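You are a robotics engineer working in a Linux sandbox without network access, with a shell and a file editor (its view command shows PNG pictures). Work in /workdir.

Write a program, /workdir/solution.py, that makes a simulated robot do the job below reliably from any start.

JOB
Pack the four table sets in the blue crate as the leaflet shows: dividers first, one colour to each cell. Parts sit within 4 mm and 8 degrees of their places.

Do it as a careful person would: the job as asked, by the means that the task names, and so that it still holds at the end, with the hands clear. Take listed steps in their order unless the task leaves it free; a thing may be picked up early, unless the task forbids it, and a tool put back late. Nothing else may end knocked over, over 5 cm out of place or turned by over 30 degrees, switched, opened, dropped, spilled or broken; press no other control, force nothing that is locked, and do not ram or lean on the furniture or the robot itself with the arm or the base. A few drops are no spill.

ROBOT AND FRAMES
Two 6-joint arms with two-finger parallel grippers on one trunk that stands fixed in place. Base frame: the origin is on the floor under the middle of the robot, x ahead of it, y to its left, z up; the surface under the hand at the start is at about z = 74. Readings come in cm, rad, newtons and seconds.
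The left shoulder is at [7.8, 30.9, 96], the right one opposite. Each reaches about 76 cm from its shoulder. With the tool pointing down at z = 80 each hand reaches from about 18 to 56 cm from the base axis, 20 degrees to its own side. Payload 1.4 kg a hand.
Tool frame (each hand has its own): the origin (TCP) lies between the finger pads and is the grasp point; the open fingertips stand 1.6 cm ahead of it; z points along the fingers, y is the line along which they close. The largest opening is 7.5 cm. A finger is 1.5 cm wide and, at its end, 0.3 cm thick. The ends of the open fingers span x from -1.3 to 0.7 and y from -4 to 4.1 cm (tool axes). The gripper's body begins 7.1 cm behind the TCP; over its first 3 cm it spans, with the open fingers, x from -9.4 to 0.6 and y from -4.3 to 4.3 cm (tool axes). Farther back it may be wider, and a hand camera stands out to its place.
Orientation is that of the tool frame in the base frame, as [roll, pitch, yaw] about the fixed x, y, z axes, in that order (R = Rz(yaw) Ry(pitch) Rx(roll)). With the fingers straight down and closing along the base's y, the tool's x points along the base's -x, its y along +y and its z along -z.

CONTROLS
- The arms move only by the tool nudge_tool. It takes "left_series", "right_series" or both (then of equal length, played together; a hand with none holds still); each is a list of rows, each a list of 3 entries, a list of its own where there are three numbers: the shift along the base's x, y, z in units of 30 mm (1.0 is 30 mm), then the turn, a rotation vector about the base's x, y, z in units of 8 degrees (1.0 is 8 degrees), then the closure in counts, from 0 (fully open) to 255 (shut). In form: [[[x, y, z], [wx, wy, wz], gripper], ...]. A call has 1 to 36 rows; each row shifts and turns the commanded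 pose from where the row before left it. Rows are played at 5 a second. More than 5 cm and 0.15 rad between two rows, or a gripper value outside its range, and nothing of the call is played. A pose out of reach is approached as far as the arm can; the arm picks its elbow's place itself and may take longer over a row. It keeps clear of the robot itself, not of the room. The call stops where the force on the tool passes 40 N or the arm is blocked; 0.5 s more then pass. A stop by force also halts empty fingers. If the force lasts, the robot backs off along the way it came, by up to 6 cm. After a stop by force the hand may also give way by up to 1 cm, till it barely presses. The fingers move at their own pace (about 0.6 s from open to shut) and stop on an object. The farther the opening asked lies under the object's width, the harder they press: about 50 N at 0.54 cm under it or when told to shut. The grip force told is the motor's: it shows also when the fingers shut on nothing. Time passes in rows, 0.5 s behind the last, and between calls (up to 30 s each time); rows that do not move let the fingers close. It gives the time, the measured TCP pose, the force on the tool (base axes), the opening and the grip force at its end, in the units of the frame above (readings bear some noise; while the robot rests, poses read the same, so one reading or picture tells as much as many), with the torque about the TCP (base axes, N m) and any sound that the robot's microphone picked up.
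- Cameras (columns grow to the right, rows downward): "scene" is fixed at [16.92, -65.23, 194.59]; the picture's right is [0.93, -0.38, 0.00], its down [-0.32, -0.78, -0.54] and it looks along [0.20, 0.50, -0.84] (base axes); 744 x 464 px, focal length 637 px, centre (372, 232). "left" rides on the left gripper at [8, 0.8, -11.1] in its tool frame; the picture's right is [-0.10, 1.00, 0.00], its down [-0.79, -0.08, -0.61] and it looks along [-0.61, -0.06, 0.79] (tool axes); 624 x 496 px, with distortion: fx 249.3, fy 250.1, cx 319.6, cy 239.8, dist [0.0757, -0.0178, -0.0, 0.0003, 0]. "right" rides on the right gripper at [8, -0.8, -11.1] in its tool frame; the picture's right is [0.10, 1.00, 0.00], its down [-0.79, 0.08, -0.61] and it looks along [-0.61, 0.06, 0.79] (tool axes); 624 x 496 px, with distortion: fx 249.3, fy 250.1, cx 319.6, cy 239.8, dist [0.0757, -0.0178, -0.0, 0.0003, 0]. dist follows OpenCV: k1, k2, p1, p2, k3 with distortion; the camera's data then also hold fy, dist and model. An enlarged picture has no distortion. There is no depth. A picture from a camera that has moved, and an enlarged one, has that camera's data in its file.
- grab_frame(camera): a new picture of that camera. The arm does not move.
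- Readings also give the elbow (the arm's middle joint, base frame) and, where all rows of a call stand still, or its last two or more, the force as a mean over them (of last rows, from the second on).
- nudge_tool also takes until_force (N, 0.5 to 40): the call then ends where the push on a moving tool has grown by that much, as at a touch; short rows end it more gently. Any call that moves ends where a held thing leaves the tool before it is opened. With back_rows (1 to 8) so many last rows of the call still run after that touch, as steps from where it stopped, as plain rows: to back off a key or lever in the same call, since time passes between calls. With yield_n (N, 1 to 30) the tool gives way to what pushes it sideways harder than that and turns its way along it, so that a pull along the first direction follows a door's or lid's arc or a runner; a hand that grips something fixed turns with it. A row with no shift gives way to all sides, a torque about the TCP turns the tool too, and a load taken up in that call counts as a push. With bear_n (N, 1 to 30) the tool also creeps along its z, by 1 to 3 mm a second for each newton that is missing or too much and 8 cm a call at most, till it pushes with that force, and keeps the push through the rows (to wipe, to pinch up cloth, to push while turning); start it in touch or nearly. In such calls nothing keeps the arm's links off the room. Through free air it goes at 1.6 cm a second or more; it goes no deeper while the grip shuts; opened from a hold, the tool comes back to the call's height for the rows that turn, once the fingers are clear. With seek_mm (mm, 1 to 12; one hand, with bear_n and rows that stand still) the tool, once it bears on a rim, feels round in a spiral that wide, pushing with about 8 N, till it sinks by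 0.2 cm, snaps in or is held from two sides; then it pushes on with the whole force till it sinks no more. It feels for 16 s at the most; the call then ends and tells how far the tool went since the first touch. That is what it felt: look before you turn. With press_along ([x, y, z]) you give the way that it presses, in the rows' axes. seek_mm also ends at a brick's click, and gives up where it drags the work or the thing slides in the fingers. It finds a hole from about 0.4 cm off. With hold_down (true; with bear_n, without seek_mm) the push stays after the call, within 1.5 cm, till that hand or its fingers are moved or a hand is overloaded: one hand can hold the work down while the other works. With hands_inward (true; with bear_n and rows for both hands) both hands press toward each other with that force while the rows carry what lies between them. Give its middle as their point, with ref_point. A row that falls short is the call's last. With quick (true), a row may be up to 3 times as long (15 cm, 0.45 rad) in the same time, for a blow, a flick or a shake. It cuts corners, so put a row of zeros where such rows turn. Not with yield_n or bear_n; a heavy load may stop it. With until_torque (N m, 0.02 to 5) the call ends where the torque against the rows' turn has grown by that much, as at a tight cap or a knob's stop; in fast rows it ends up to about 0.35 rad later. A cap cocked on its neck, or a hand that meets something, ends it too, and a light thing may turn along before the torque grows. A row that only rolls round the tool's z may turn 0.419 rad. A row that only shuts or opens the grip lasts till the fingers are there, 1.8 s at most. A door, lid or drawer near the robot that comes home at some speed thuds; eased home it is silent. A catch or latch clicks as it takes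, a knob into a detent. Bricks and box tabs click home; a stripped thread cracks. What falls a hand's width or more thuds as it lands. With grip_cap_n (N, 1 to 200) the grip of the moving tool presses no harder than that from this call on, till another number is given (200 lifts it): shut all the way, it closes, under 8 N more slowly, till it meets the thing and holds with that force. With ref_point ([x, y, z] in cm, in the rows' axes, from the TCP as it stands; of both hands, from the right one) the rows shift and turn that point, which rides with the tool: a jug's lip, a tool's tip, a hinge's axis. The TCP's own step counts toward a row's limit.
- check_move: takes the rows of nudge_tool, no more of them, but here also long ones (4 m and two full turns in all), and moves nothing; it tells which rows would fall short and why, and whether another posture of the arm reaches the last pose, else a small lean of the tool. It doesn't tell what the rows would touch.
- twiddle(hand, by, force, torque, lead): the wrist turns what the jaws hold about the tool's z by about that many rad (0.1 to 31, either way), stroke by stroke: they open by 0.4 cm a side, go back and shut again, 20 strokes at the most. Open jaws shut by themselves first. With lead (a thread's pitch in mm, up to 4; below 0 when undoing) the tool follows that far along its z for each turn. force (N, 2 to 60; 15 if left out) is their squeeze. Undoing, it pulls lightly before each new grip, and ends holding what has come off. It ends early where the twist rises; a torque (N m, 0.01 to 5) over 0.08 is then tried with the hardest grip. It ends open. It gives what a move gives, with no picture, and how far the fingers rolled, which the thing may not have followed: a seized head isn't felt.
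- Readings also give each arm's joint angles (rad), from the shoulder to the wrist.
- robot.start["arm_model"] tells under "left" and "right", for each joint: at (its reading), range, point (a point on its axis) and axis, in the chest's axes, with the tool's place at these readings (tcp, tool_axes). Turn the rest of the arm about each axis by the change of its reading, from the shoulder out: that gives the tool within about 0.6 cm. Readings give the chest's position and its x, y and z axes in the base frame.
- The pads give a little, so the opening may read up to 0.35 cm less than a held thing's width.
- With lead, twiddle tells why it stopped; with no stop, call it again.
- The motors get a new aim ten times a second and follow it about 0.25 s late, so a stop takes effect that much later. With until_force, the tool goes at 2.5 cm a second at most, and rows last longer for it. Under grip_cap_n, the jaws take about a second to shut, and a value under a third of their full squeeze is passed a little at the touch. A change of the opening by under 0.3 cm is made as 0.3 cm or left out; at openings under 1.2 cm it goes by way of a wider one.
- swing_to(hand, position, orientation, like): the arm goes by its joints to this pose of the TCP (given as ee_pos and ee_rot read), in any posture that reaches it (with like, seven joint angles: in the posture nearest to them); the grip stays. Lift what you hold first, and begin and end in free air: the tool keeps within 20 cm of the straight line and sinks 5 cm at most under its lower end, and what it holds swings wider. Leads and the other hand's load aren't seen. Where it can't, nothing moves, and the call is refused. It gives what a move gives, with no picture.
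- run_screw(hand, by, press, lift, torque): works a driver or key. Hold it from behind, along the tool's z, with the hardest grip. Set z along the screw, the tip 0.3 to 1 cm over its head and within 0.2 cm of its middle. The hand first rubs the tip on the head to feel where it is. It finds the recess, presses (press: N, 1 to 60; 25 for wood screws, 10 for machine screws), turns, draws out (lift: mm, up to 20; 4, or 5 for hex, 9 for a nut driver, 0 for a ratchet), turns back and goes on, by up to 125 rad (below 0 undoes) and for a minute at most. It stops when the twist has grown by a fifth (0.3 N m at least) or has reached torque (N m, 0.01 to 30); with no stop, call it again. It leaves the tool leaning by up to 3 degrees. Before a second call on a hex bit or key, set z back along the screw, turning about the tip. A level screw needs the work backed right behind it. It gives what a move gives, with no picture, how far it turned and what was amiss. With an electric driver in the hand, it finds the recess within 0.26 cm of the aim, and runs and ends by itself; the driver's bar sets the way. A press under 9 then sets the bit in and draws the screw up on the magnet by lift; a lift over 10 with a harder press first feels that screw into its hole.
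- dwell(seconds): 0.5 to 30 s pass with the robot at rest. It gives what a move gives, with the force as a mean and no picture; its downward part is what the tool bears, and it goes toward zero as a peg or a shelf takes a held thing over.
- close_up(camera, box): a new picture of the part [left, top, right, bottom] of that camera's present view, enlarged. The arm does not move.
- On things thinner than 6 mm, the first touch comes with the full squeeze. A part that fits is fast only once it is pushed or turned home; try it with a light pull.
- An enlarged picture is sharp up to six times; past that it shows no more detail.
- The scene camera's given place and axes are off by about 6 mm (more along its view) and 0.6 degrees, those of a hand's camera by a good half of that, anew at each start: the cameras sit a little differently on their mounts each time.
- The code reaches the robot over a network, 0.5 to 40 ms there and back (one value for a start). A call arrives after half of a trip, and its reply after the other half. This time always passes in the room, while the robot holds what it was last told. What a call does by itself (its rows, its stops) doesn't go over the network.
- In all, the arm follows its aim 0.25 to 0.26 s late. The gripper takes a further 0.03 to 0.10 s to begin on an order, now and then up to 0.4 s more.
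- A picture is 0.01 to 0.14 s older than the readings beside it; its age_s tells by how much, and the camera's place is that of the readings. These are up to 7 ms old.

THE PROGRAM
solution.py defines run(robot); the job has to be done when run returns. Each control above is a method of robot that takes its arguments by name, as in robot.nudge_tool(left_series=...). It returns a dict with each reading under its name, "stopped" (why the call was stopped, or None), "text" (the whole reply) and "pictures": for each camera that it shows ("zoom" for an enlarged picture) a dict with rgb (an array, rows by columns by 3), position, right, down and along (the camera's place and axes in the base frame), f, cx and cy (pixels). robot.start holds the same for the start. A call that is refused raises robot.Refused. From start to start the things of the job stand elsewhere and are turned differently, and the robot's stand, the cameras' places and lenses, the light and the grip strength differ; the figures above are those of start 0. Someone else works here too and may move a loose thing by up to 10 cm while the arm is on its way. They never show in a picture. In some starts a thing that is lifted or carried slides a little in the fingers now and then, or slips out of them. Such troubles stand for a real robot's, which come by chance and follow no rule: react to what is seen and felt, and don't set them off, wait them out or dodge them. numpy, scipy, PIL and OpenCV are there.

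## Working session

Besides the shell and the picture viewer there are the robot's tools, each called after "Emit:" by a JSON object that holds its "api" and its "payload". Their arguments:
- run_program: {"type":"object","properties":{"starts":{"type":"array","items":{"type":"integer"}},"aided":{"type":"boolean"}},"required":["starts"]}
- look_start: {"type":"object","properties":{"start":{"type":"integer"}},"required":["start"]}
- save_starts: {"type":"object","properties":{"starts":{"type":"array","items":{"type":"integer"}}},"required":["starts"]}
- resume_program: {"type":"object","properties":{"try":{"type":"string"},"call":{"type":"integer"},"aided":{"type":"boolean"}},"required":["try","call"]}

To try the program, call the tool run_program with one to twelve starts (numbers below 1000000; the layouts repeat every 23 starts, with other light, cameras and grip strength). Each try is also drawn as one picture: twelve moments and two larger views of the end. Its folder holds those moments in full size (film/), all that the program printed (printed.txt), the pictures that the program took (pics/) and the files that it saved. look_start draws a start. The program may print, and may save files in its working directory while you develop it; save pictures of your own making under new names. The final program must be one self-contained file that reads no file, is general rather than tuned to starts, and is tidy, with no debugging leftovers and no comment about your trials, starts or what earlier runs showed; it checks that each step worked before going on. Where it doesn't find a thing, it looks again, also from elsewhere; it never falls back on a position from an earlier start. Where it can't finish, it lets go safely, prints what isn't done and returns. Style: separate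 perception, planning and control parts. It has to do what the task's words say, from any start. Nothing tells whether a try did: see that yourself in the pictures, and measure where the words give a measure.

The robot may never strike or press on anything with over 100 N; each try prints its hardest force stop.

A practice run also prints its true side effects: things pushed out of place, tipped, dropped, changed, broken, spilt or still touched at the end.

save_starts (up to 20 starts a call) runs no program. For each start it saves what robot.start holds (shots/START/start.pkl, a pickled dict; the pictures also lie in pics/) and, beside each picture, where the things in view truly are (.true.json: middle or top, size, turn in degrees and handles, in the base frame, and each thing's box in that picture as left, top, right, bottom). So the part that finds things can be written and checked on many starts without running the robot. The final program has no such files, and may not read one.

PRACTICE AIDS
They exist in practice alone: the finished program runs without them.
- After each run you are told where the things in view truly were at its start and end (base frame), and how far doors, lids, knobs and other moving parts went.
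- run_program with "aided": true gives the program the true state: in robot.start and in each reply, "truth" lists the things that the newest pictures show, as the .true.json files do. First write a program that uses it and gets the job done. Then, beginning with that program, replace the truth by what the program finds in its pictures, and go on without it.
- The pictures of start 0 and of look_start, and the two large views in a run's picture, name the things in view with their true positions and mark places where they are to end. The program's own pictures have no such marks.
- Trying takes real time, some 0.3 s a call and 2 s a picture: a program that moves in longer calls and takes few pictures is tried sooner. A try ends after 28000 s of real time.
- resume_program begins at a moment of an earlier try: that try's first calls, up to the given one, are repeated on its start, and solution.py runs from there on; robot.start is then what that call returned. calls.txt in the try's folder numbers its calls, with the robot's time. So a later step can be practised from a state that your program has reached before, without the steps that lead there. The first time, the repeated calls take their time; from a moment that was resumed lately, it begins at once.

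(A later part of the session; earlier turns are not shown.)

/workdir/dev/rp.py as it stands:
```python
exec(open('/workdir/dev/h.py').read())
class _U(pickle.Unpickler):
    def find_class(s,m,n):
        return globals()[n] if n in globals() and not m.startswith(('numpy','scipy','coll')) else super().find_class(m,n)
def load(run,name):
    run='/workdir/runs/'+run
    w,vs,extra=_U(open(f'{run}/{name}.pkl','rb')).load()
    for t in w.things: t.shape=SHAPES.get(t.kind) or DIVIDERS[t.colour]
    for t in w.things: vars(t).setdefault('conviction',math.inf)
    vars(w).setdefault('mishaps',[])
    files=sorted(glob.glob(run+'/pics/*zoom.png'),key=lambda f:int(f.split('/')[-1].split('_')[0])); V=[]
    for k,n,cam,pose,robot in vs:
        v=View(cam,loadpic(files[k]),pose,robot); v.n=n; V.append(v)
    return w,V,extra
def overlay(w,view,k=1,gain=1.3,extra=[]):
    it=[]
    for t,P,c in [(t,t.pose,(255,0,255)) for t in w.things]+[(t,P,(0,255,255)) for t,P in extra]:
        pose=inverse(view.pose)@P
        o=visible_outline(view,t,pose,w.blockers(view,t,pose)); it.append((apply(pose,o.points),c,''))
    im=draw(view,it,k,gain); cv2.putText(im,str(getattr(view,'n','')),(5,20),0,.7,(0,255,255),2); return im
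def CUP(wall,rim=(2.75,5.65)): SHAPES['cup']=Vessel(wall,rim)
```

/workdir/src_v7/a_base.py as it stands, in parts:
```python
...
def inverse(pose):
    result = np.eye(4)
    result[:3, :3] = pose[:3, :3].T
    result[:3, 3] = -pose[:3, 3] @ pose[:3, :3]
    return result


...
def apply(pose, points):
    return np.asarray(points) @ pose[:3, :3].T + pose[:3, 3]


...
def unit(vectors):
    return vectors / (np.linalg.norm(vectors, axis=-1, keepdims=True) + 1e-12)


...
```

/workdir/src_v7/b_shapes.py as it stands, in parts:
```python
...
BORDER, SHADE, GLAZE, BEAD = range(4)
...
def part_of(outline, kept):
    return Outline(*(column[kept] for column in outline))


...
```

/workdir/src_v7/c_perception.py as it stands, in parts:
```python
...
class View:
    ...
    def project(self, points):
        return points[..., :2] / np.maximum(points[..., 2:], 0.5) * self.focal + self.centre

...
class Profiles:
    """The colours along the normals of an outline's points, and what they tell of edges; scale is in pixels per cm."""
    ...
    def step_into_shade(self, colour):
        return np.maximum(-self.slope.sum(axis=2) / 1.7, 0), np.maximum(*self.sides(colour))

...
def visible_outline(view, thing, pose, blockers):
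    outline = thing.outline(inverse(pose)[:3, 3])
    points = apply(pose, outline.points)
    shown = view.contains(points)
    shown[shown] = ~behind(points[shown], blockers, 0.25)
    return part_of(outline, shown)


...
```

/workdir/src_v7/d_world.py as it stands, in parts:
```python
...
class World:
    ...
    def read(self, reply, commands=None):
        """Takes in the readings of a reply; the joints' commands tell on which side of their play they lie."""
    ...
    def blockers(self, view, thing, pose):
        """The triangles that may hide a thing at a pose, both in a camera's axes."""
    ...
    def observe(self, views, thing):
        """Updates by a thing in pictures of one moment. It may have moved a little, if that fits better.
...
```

View /workdir/dev/a.png

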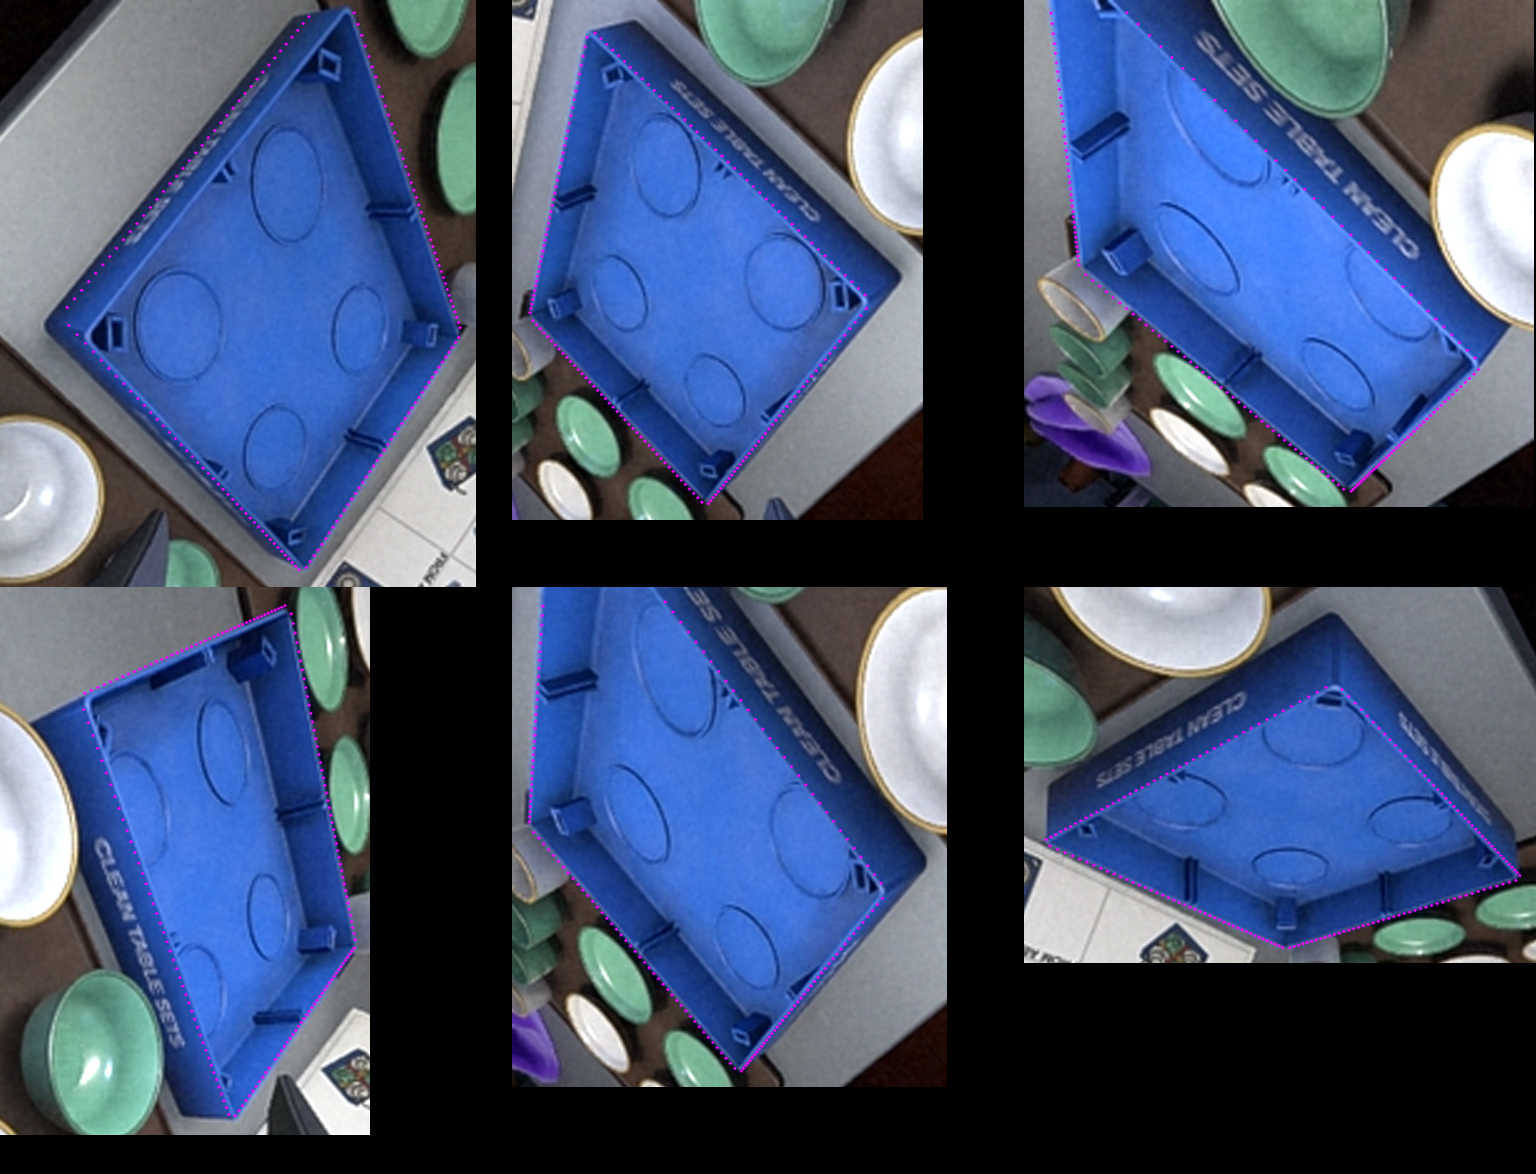

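```bash
cd /workdir && cat > dev/t31.py <<'EOF'
exec(open('/workdir/dev/rp.py').read())
class _R:
    def picture(s,cam,*a): return next(v for v in s.V if v.camera==cam)
for run in sorted(glob.glob('/workdir/runs/02[1-5]_*')):
    run=run.split('/')[-1]
    if run in('021_start50','023_start106'): continue
    fs=sorted(glob.glob(f'/workdir/runs/{run}/w*.pkl')); D={'s':[[],[]],'h':[[],[]]}
    for f in fs[40::6]:
        w,V,_=load(run,f[-8:-4]); w.observe(V,w.crate)
        for v in V:
            p=inverse(w.cameras[v.camera].pose)@w.crate.pose; v.pose=w.cameras[v.camera].pose
            o=visible_outline(v,w.crate,p,w.blockers(v,w.crate,p)); o=part_of(o,o.looks==SHADE)
            if len(o.points)<10: continue
            for k,dz in enumerate((0,-1.2)):
                seen,ac=apply(p,o.points+dz*Z),o.normals@p[:2,:3].T; sc=v.focal/(seen[:,2]*np.linalg.norm(ac,axis=1))
                far=np.linalg.norm(v.project(seen)-v.project(apply(p,o.points)),axis=1)>=5*k
                P=Profiles(v,v.project(seen),unit(ac),sc,np.arange(-8,8.1,.5)); s,m=P.step_into_shade('blue')
                D['s' if v.camera=='scene' else 'h'][k]+=list(s[far,14:19].max(1))
    E=(w.hands['left'].errors[0]*57).round().astype(int),(w.hands['right'].errors[0]*57).round().astype(int)
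    print(run[4:],*['%s true %s wall %s'%(c,(100*np.percentile(a,[10,25,50])).round().astype(int),(100*np.percentile(b,[50,75,90])).round().astype(int)) for c,(a,b) in D.items() if a and b],*E)
EOF
python3 dev/t31.py
```

```text
start54 s true [28 30 37] wall [5 6 7] h true [18 20 27] wall [4 5 7] [0 1 0 2 1 1] [ 0  1  0  4  0 -2]
start56 s true [22 27 29] wall [4 5 6] h true [17 21 26] wall [3 4 6] [0 0 0 1 1 4] [1 1 0 0 1 1]
start66 s true [30 33 37] wall [5 6 7] h true [12 15 20] wall [2 3 4] [ 1  1  0 -4  0  2] [ 0  1  0  3  1 -1]
start73 s true [25 31 36] wall [ 7 21 26] h true [16 20 27] wall [3 4 7] [ 1  1  0 -1  1  3] [0 1 0 0 3 4]
start83 s true [27 30 35] wall [5 7 8] h true [14 17 21] wall [3 4 6] [0 0 1 4 2 0] [0 0 0 5 1 0]
start47 s true [28 30 37] wall [5 7 8] h true [15 19 24] wall [3 4 5] [-1  0  0  3 -1 -1] [ 1  0  0  1  2 -4]
start62 s true [28 30 34] wall [5 7 8] h true [14 19 23] wall [2 3 4] [ 0  1  0 -3 -1 -2] [ 0  1  0 -3  0  0]
start96 s true [25 28 33] wall [5 6 7] h true [15 21 24] wall [2 4 8] [0 1 0 0 2 4] [1 1 0 0 2 4]
start106 s true [28 31 39] wall [12 28 30] h true [13 16 22] wall [4 5 7] [ 0  0  0  5  2 -1] [ 0  1  0  5  0 -1]
start123 s true [22 26 35] wall [3 4 5] h true [14 21 26] wall [4 6 7] [1 0 0 2 1 1] [ 0  1  1  3  0 -3]
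start145 s true [21 23 27] wall [5 5 6] h true [15 18 22] wall [3 4 5] [0 0 1 1 1 2] [ 0  1  0  1  0 -2]
start149 s true [16 19 21] wall [4 5 6] h true [12 15 18] wall [3 4 6] [-2  0  1  4  0 -1] [ 2  1  0 -5 -1  2]
start156 s true [22 26 28] wall [ 5 10 14] h true [16 20 26] wall [3 4 5] [-1  0  0  3  2  4] [ 2  1  0 -5  1  2]
start159 s true [23 27 34] wall [ 8 21 24] h true [11 14 17] wall [2 4 8] [0 1 0 1 0 1] [-1  0  0  1 -1 -1]
```

```bash
cd /workdir && wc -l src/*.py && cat src/a_base.py src/b_shapes.py
```

```text
   173 src/a_base.py
   221 src/b_shapes.py
   428 src/c_perception.py
   559 src/d_world.py
   511 src/e_planning.py
   182 src/f_control.py
   467 src/g_task.py
   121 src/z_dev.py
  2662 total
"""Pack four table sets into the blue crate as the leaflet shows.

GEOMETRY    poses, the arms' kinematics, and the shapes of the hand and of the parts
PERCEPTION  finds things in pictures, and tracks them together with the arms' own errors
PLANNING    chooses the arm, the grasp and free paths
CONTROL     drives the soft joints to true poses
TASK        the leaflet's steps, each one checked

Lengths are in cm and angles in rad. A pose is a 4 x 4 matrix. A twist is a small change of a pose in
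its own axes: a shift, then a rotation vector.
"""
import contextlib
import functools
import itertools
import math
from collections import Counter, namedtuple

import cv2
import numpy as np
from scipy.ndimage import gaussian_filter1d, maximum_filter1d
from scipy.optimize import linear_sum_assignment
from scipy.spatial import ConvexHull, KDTree
from scipy.spatial.transform import Rotation

# ======================================================================================================
# GEOMETRY
# ======================================================================================================

DEG = math.pi / 180
X, Y, Z = np.eye(3)
TABLE_Z = 74.0
TRAY_Z = TABLE_Z + 0.4


def shift(x=0.0, y=0.0, z=0.0):
    pose = np.eye(4)
    pose[:3, 3] = x, y, z
    return pose


def turn(axis, angle):
    """A rotation about the axis named 'x', 'y' or 'z'."""
    i, j = {'x': (1, 2), 'y': (2, 0), 'z': (0, 1)}[axis]
    pose = np.eye(4)
    pose[i, i] = pose[j, j] = math.cos(angle)
    pose[j, i] = math.sin(angle)
    pose[i, j] = -pose[j, i]
    return pose


def inverse(pose):
    result = np.eye(4)
    result[:3, :3] = pose[:3, :3].T
    result[:3, 3] = -pose[:3, 3] @ pose[:3, :3]
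    return result


def from_twist(twist):
    pose = shift(*twist[:3])
    pose[:3, :3] = cv2.Rodrigues(np.array(twist[3:], float))[0]
    return pose


def rotation_vector(matrix):
    skew = np.array([matrix[2, 1] - matrix[1, 2], matrix[0, 2] - matrix[2, 0], matrix[1, 0] - matrix[0, 1]]) / 2
    sine, cosine = math.sqrt(skew @ skew), (matrix[0, 0] + matrix[1, 1] + matrix[2, 2] - 1) / 2
    if cosine < -0.99:
        return Rotation.from_matrix(matrix[:3, :3]).as_rotvec()
    return skew * math.atan2(sine, cosine) / sine if sine > 1e-12 else skew


def twist_between(start, end):
    change = inverse(start) @ end
    return np.concatenate([change[:3, 3], rotation_vector(change)])


def apply(pose, points):
    return np.asarray(points) @ pose[:3, :3].T + pose[:3, 3]


def moved(pose, vector):
    """The pose shifted by a vector that is given in the parent's axes."""
    return shift(*vector) @ pose


def unit(vectors):
    return vectors / (np.linalg.norm(vectors, axis=-1, keepdims=True) + 1e-12)


def ramp(value, zero, one):
    return np.clip((value - zero) / (one - zero), 0, 1)


def tilt_of(pose):
    return math.acos(min(1.0, max(-1.0, pose[2, 2])))


# ------------------------------------------------------------------------------------------------------
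# Kinematics: base turn, shoulder, elbow, wrist pitch, wrist yaw, roll
# ------------------------------------------------------------------------------------------------------

HANDS = ('left', 'right')
SIDE = {'left': 1, 'right': -1}
JOINT_LOW = np.array([-2.48, -1.43, 0.36, -1.43, 0.14, -1.95])
JOINT_HIGH = np.array([2.91, 1.95, 2.95, 1.43, 3.0, 1.95])
SHOULDER_OFFSET, UPPER_ARM, FOREARM, WRIST_LINK = 2.0, 26.4, (24.5, 0.0, 6.0), 7.4
WRIST_TO_TOOL = turn('y', math.pi / 2) @ shift(4.4, 0, 16.63)
TOOL_TO_WRIST = inverse(WRIST_TO_TOOL)


def arm_base(hand):
    return np.array([6.0, 30.0 * SIDE[hand], 96.0])


def link_frames(hand, q):
    """The poses of the upper arm, the forearm, the wrist link and the tool."""
    side = SIDE[hand]
    upper = shift(*arm_base(hand)) @ turn('z', -side * q[0]) @ shift(SHOULDER_OFFSET) @ turn('y', q[1])
    fore = upper @ shift(z=UPPER_ARM) @ turn('y', q[2] - math.pi / 2)
    wrist = fore @ shift(*FOREARM) @ turn('y', q[3])
    flange = wrist @ shift(WRIST_LINK) @ turn('z', side * (q[4] - math.pi / 2)) @ turn('x', -side * q[5])
    return upper, fore, wrist, flange @ WRIST_TO_TOOL


def tool_at(hand, q):
    return link_frames(hand, q)[3]


def joints_for(hand, tool):
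    """The joint angles that give a tool pose, whatever their limits. If it is too far away, the arm is straight."""
    side = SIDE[hand]
    flange = tool @ TOOL_TO_WRIST
    centre = flange[:3, 3] - arm_base(hand)
    azimuth = math.atan2(centre[1], centre[0])
    in_plane = turn('z', -azimuth) @ flange
    yaw = math.asin(min(1.0, max(-1.0, in_plane[1, 0])))
    pitch = math.atan2(-in_plane[2, 0], in_plane[0, 0])
    out = math.hypot(centre[0], centre[1]) - SHOULDER_OFFSET - WRIST_LINK * math.cos(pitch)
    up = centre[2] + WRIST_LINK * math.sin(pitch)
    forearm = math.hypot(*FOREARM)
    cosine = (out ** 2 + up ** 2 - UPPER_ARM ** 2 - forearm ** 2) / (2 * UPPER_ARM * forearm)
    bend = math.acos(min(1.0, max(-1.0, cosine)))
    shoulder = math.atan2(out, up) - math.atan2(forearm * math.sin(bend), UPPER_ARM + forearm * cosine)
    elbow = bend + math.atan2(FOREARM[2], FOREARM[0])
    roll = turn('z', -yaw) @ turn('y', -pitch) @ in_plane
    return np.array([-side * azimuth, shoulder, elbow, pitch - shoulder - elbow + math.pi / 2,
                     math.pi / 2 + side * yaw, -side * math.atan2(roll[2, 1], roll[1, 1])])


def joint_room(q):
    """How far the joints are from their nearest limit; negative beyond it."""
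    return min((q - JOINT_LOW).min(), (JOINT_HIGH - q).min())


def gravity_torques(hand, q):
    """The torque (N m) that the arm's own weight puts on each joint."""
    upper, fore, wrist, tool = link_frames(hand, q)
    pivots = [upper[:3, 3], fore[:3, 3], wrist[:3, 3], apply(wrist, WRIST_LINK * X)]
    axes = [upper[:3, 1]] * 3 + [SIDE[hand] * wrist[:3, 2]]
    centres = np.array([(pivots[0] + pivots[1]) / 2, (pivots[1] + pivots[2]) / 2, pivots[3],
                        pivots[3] + 6.4 * tool[:3, 2]])
    weights = 0.0981 * np.array([1.47, 0.98, 0.47, 1.1])
    torques = np.zeros(6)
    for i, (pivot, axis) in enumerate(zip(pivots, axes)):
        lever = weights[i:] @ (centres[i:] - pivot)
        torques[i + 1] = lever[0] * axis[1] - lever[1] * axis[0]
    return torques


def tool_jacobian(hand, q):
    """The tool's twist for a turn of each joint."""
    tool = tool_at(hand, q)
    return np.column_stack([twist_between(tool, tool_at(hand, q + 1e-5 * step)) / 1e-5 for step in np.eye(6)])


# ------------------------------------------------------------------------------------------------------
# Shapes. The origin of a thing is the middle of its foot, with z up.
# ------------------------------------------------------------------------------------------------------

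BEAD_RADIUS = 0.15

# How an edge looks: the border of a colour, a step into shade, the rim of a glazed face, or a bead.
BORDER, SHADE, GLAZE, BEAD = range(4)
# Points on visible edges, each with the outward normal of the plane through the edge and the eye, and with its look.
Outline = namedtuple('Outline', 'points normals looks')


def joined(outlines):
    return Outline(*(np.concatenate(column) for column in zip(*outlines)))


def part_of(outline, kept):
    return Outline(*(column[kept] for column in outline))


def box(x, y, z):
    return np.array(list(itertools.product(x, y, z)), float)


def circle(count):
    angles = np.arange(count) * 2 * math.pi / count
    return np.stack([np.cos(angles), np.sin(angles), np.zeros(count)], axis=1)


def turned(profile):
    return np.concatenate([radius * circle(28) + z * Z for radius, z in profile])


def behind(points, triangles, slack):
    """Which points lie more than slack behind a triangle, as seen from the origin."""
    first, second, third = triangles.transpose(1, 0, 2)
    duals = np.stack([np.cross(second, third), np.cross(third, first), np.cross(first, second)])
    volumes = (duals[0] * first).sum(axis=1)
    weights = (duals / np.where(abs(volumes) < 1e-9, np.inf, volumes)[:, None]) @ points.T
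    distances = np.linalg.norm(points, axis=1)
    return ((weights > 0).all(axis=0) & (weights.sum(axis=0) * (distances - slack) > distances)).any(axis=0)


class Solid:
    """A convex body."""

    def __init__(self, points):
        hull = ConvexHull(points)
        self.corners = points[hull.vertices]
        self.low, self.high = points.min(axis=0), points.max(axis=0)
        self.planes = np.unique(hull.equations.round(5), axis=0)
        self.triangles = points[hull.simplices]
        normals = hull.equations[:, :3]
        self.creases = [(points[np.delete(hull.simplices[face], k)], normals[[face, other]])
                        for (face, k), other in np.ndenumerate(hull.neighbors)
                        if face < other and normals[face] @ normals[other] < 0.9999]

    def crease_points(self, spacing):
        """Points along the edges, with the edge's direction and the normals of its two faces."""
        for (start, end), faces in self.creases:
            count = math.ceil(np.linalg.norm(end - start) / spacing)
            for i in range(count):
                yield start + (end - start) * (i + 0.5) / count, unit(end - start), faces

    def distance(self, points, limit):
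        """The distance to the nearest point, up to a limit; negative if a point is inside."""
        near = points[((points > self.low - limit) & (points < self.high + limit)).all(axis=1)]
        return (near @ self.planes[:, :3].T + self.planes[:, 3]).max(axis=1).min(initial=limit)


class Shape:
    """A union of convex bodies. Faces that are seen more obliquely than by the angle gloss only mirror the room."""

    def __init__(self, pieces, look=BORDER, bulky=False, gloss=0.0, ridged=False):
        self.solids, self.look, self.gloss = [Solid(piece) for piece in pieces], look, gloss
        self.corners = np.concatenate([solid.corners for solid in self.solids])
        self.triangles = np.concatenate([solid.triangles for solid in self.solids])
        creases = [entry for solid in self.solids for entry in solid.crease_points(0.45)]
        self.edge_points, self.edge_directions, self.edge_faces = (np.array(column) for column in zip(*creases))
        self.ridges = ridged & (abs(self.edge_directions[:, 2]) > 0.999) & (abs(self.edge_faces.prod(axis=1)).sum(axis=1) < 0.01)
        points = np.concatenate([self.corners, self.surface_points(400) if bulky else self.edge_points])
        self.cloud = points[np.unique((points / 0.3).round(), axis=0, return_index=True)[1]]
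        self.middle = (self.corners.min(axis=0) + self.corners.max(axis=0)) / 2
        self.radius = np.linalg.norm(self.corners - self.middle, axis=1).max()

    def outline(self, eye):
        rays = self.edge_points - eye
        facing = np.einsum('nfi,ni->nf', self.edge_faces, unit(rays))
        rim = (facing.min(axis=1) < -self.gloss) & (facing.max(axis=1) > -self.gloss)
        rim |= self.ridges & (facing.max(axis=1) < -0.3)
        rim &= abs((unit(rays) * self.edge_directions).sum(axis=1)) < 0.97
        normals = unit(np.cross(self.edge_directions[rim], rays[rim]))
        normals *= np.sign((normals * self.edge_faces[rim].sum(axis=1)).sum(axis=1))[:, None]
        free = ~behind(rays[rim] + 0.05 * normals, self.triangles - eye, -1e3) | (facing[rim].max(axis=1) < 0)
        return Outline(self.edge_points[rim][free], normals[free], np.full(free.sum(), self.look))

    def surface_points(self, count):
        """Points spread evenly over the surface."""
        random = np.random.default_rng(0)
        sides = self.triangles[:, 1:] - self.triangles[:, :1]
        areas = np.cumsum(np.linalg.norm(np.cross(sides[:, 0], sides[:, 1]), axis=1))
        chosen = self.triangles[np.searchsorted(areas, (np.arange(count) + 0.5) / count * areas[-1])]
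        return np.einsum('nk,nki->ni', random.dirichlet([2, 2, 2], count), chosen)


class Vessel(Shape):
    """A dish, bowl or cup: a turned wall, given as (radius, height) pairs, under a beaded rim."""

    def __init__(self, wall, rim):
        self.wall = np.array(wall, float)
        self.rim_radius, self.rim_z = rim
        profile = wall[:-1] + [(self.rim_radius + BEAD_RADIUS, self.rim_z + BEAD_RADIUS / 2)]
        super().__init__([turned(profile)])
        self.silhouette = Shape([turned(wall), turned(rim + BEAD_RADIUS * circle(8)[:, :2])], GLAZE).outline

    def rim_points(self, count):
        return self.rim_radius * circle(count) + self.rim_z * Z

    def outline(self, eye):
        """The bead's middle line. From below, the wall hides its far side."""
        points, side = self.rim_points(72), np.sign(eye[2] - self.rim_z)
        normals = side * unit(np.cross(points - eye, np.cross(Z, points)))
        free = np.full(72, True) if side > 0 else ~behind(points - eye, self.triangles - eye, 1.0)
        return Outline(points[free], normals[free], np.full(free.sum(), BEAD))


class Crate(Shape):
    """The crate, with a slot in the middle of each wall and a pocket in each corner."""
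    HALF, HEIGHT, FLOOR, CELL, POCKET, POCKET_TOP = 13.1, 4.6, 0.4, 6.475, 11.05, 3.4

    def __init__(self):
        wall = box((self.HALF - 0.3, self.HALF), (-self.HALF, self.HALF), (0, self.HEIGHT))
        slot = box((12.0, 12.8), (-0.5, 0.5), (0, self.HEIGHT))
        pocket = apply(shift(self.POCKET, self.POCKET) @ turn('z', 45 * DEG),
                       box((-0.6, 0.6), (-0.95, 0.95), (0, self.POCKET_TOP)))
        floor = box((-self.HALF, self.HALF), (-self.HALF, self.HALF), (0, self.FLOOR))
        super().__init__([floor] + [apply(turn('z', quarter * 90 * DEG), piece)
                                    for quarter in range(4) for piece in (wall, slot, pocket)])

    def outline(self, eye):
        """The outer side of the walls' rounded tops."""
        rounding, sides = 0.12, []
        for outward in circle(4):
            along = np.cross(Z, outward)
            points = ((self.HALF - rounding) * outward + (self.HEIGHT - rounding) * Z
                      + np.linspace(-12.5, 12.5, 44)[:, None] * along)
            normals = unit(np.cross(points - eye, along))
            if eye @ outward > self.HALF + 0.06 * eye[2]:
                sides.append(Outline(points + rounding * (0.87 * outward + 0.5 * Z), normals, np.full(44, SHADE)))
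            else:
                sides.append(Outline(points + rounding * normals, normals, np.full(44, BORDER)))
        return joined(sides)


def divider_shape(bridge):
    """A strip along x; bridge is the range of heights that its notch leaves standing."""
    sides = (-0.15, 0.15)
    return Shape([box((-12.7, -0.21), sides, (0, 4.2)), box((0.21, 12.7), sides, (0, 4.2)),
                  box((-0.21, 0.21), sides, bridge)], gloss=0.12)


def spoon_shape():
    """A spoon that stands on its handle, with its hollow toward -x."""
    ring = np.roll(circle(20), 1, axis=1)
    head = np.concatenate([ring * (0, width, length) + (depth, 0, 10.2)
                           for depth, width, length in ((-0.2, 1.9, 2.4), (0.0, 1.9, 2.4), (0.9, 1.1, 1.3))])
    neck = np.concatenate([box((-0.2, 0.2), (-0.55, 0.55), (7.0,)), box((-0.2, 0.2), (-0.78, 0.78), (8.0,))])
    return Shape([box((-0.2, 0.2), (-0.55, 0.55), (0, 7.0)), neck, head], GLAZE, ridged=True)


CRATE = Crate()
DIVIDERS = {'yellow': divider_shape((0, 2.1)), 'red': divider_shape((2.1, 4.2))}
SHAPES = {'crate': CRATE, 'spoon': spoon_shape(),
          'dish': Vessel([(3.0, 0), (4.47, 1.2), (5.12, 2.2)], (5.05, 2.25)),
          'bowl': Vessel([(2.1, 0), (3.4, 1.2), (4.05, 2.4), (4.42, 4.5)], (4.365, 4.65)),
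          'cup': Vessel([(1.54, 0), (2.58, 1.8), (2.78, 5.5)], (2.75, 5.65))}


def loop(corners, count):
    """Evenly spaced points round a polygon."""
    corners = np.vstack([corners, corners[:1]])
    lengths = np.cumsum(np.linalg.norm(np.diff(corners, axis=0, prepend=corners[:1]), axis=1))
    return np.transpose([np.interp(np.arange(count) / count * lengths[-1], lengths, axis) for axis in corners.T])


# The line round each part that shows as an edge from nearly every side.
SPOON_SIDE = np.array([(0, 0.55, 0), (0, 0.55, 7.0), (0, 0.8, 8.0), (0, 1.65, 9.0), (0, 1.9, 10.2), (0, 1.65, 11.4),
                       (0, 0.65, 12.5)])
BRIMS = {'spoon': loop(np.vstack([SPOON_SIDE, SPOON_SIDE[::-1] * (1, -1, 1)]), 36),
         'divider': loop(box((-12.7, 12.7), (0,), (0, 4.2))[[0, 1, 3, 2]], 44),
         **{kind: SHAPES[kind].rim_points(28) for kind in ('dish', 'bowl', 'cup')}}

# A finger's sections from its tip back: z, the x of its slanted side, and the y of its inner and outer face.
FINGER_SECTIONS = ((1.51, -0.58, 0.03, 0.26), (0.0, -1.91, 0.03, 0.54), (-1.2, -2.97, 0.1, 0.77),
                   (-2.65, -4.3, 0.19, 1.38), (-4.35, -6.8, 0.27, 2.09), (-5.1, -9.4, 0.3, 2.4),
                   (-6.1, -9.4, 0.3, 2.45))
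FINGER_FRONT, FULL_GAP = 0.49, 7.5


def finger_shape(sign, sections, margin=0.0):
    """The finger on one side of the tool's y, with the jaws shut."""
    slices = [box((back - margin, FINGER_FRONT + margin), (sign * (inner - margin), sign * (outer + margin)),
                  (z + margin,)) for z, back, inner, outer in sections]
    return Shape([np.concatenate(pair) for pair in zip(slices, slices[1:])])


FINGERS = {sign: finger_shape(sign, FINGER_SECTIONS) for sign in (-1, 1)}
FINGER_COVERS = {sign: finger_shape(sign, FINGER_SECTIONS, 0.15) for sign in (-1, 1)}
PALM = Shape([box((-9.6, 0.8), (-4.5, 4.5), (-8.8, -6.1)), box((-7.4, -1.4), (-3, 3), (-19.5, -8.8))], bulky=True)
HAND_CAMERA = {hand: Shape([box((7.2, 10.6), (0.9 * side - 1.4, 0.9 * side + 1.4), (-13.9, -10.5)),
                            box((-1.4, 7.2), (-0.5 * side, 1.3 * side), (-14.5, -11.7))])
               for hand, side in SIDE.items()}
ARM_LINKS = [Shape([np.concatenate(parts)], bulky=True) for parts in (
    [box((-4.5, 4.5), (-5, 5), (-4, UPPER_ARM + 4.5))],
    [box((-4, 5), (-4.5, 4.5), (-4, 9.5)), box((28,), (-3.5, 3.5), (2.5, 9.5))],
    [box((-3,), (-3.5, 3.5), (-3, 5)), box((4, 11), (-3.5, 3.5), (-3.5, 10))])]
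SHELF = (-8.0, 18.0), (-44.5, 44.5), (81.0, 88.0)
TRUNK = Shape([box(*SHELF), np.concatenate([3.3 * circle(8) + (-4, 0, z) for z in (88, 145)]),
               box((-8, 3), (-10, 10), (143, 153))])
```

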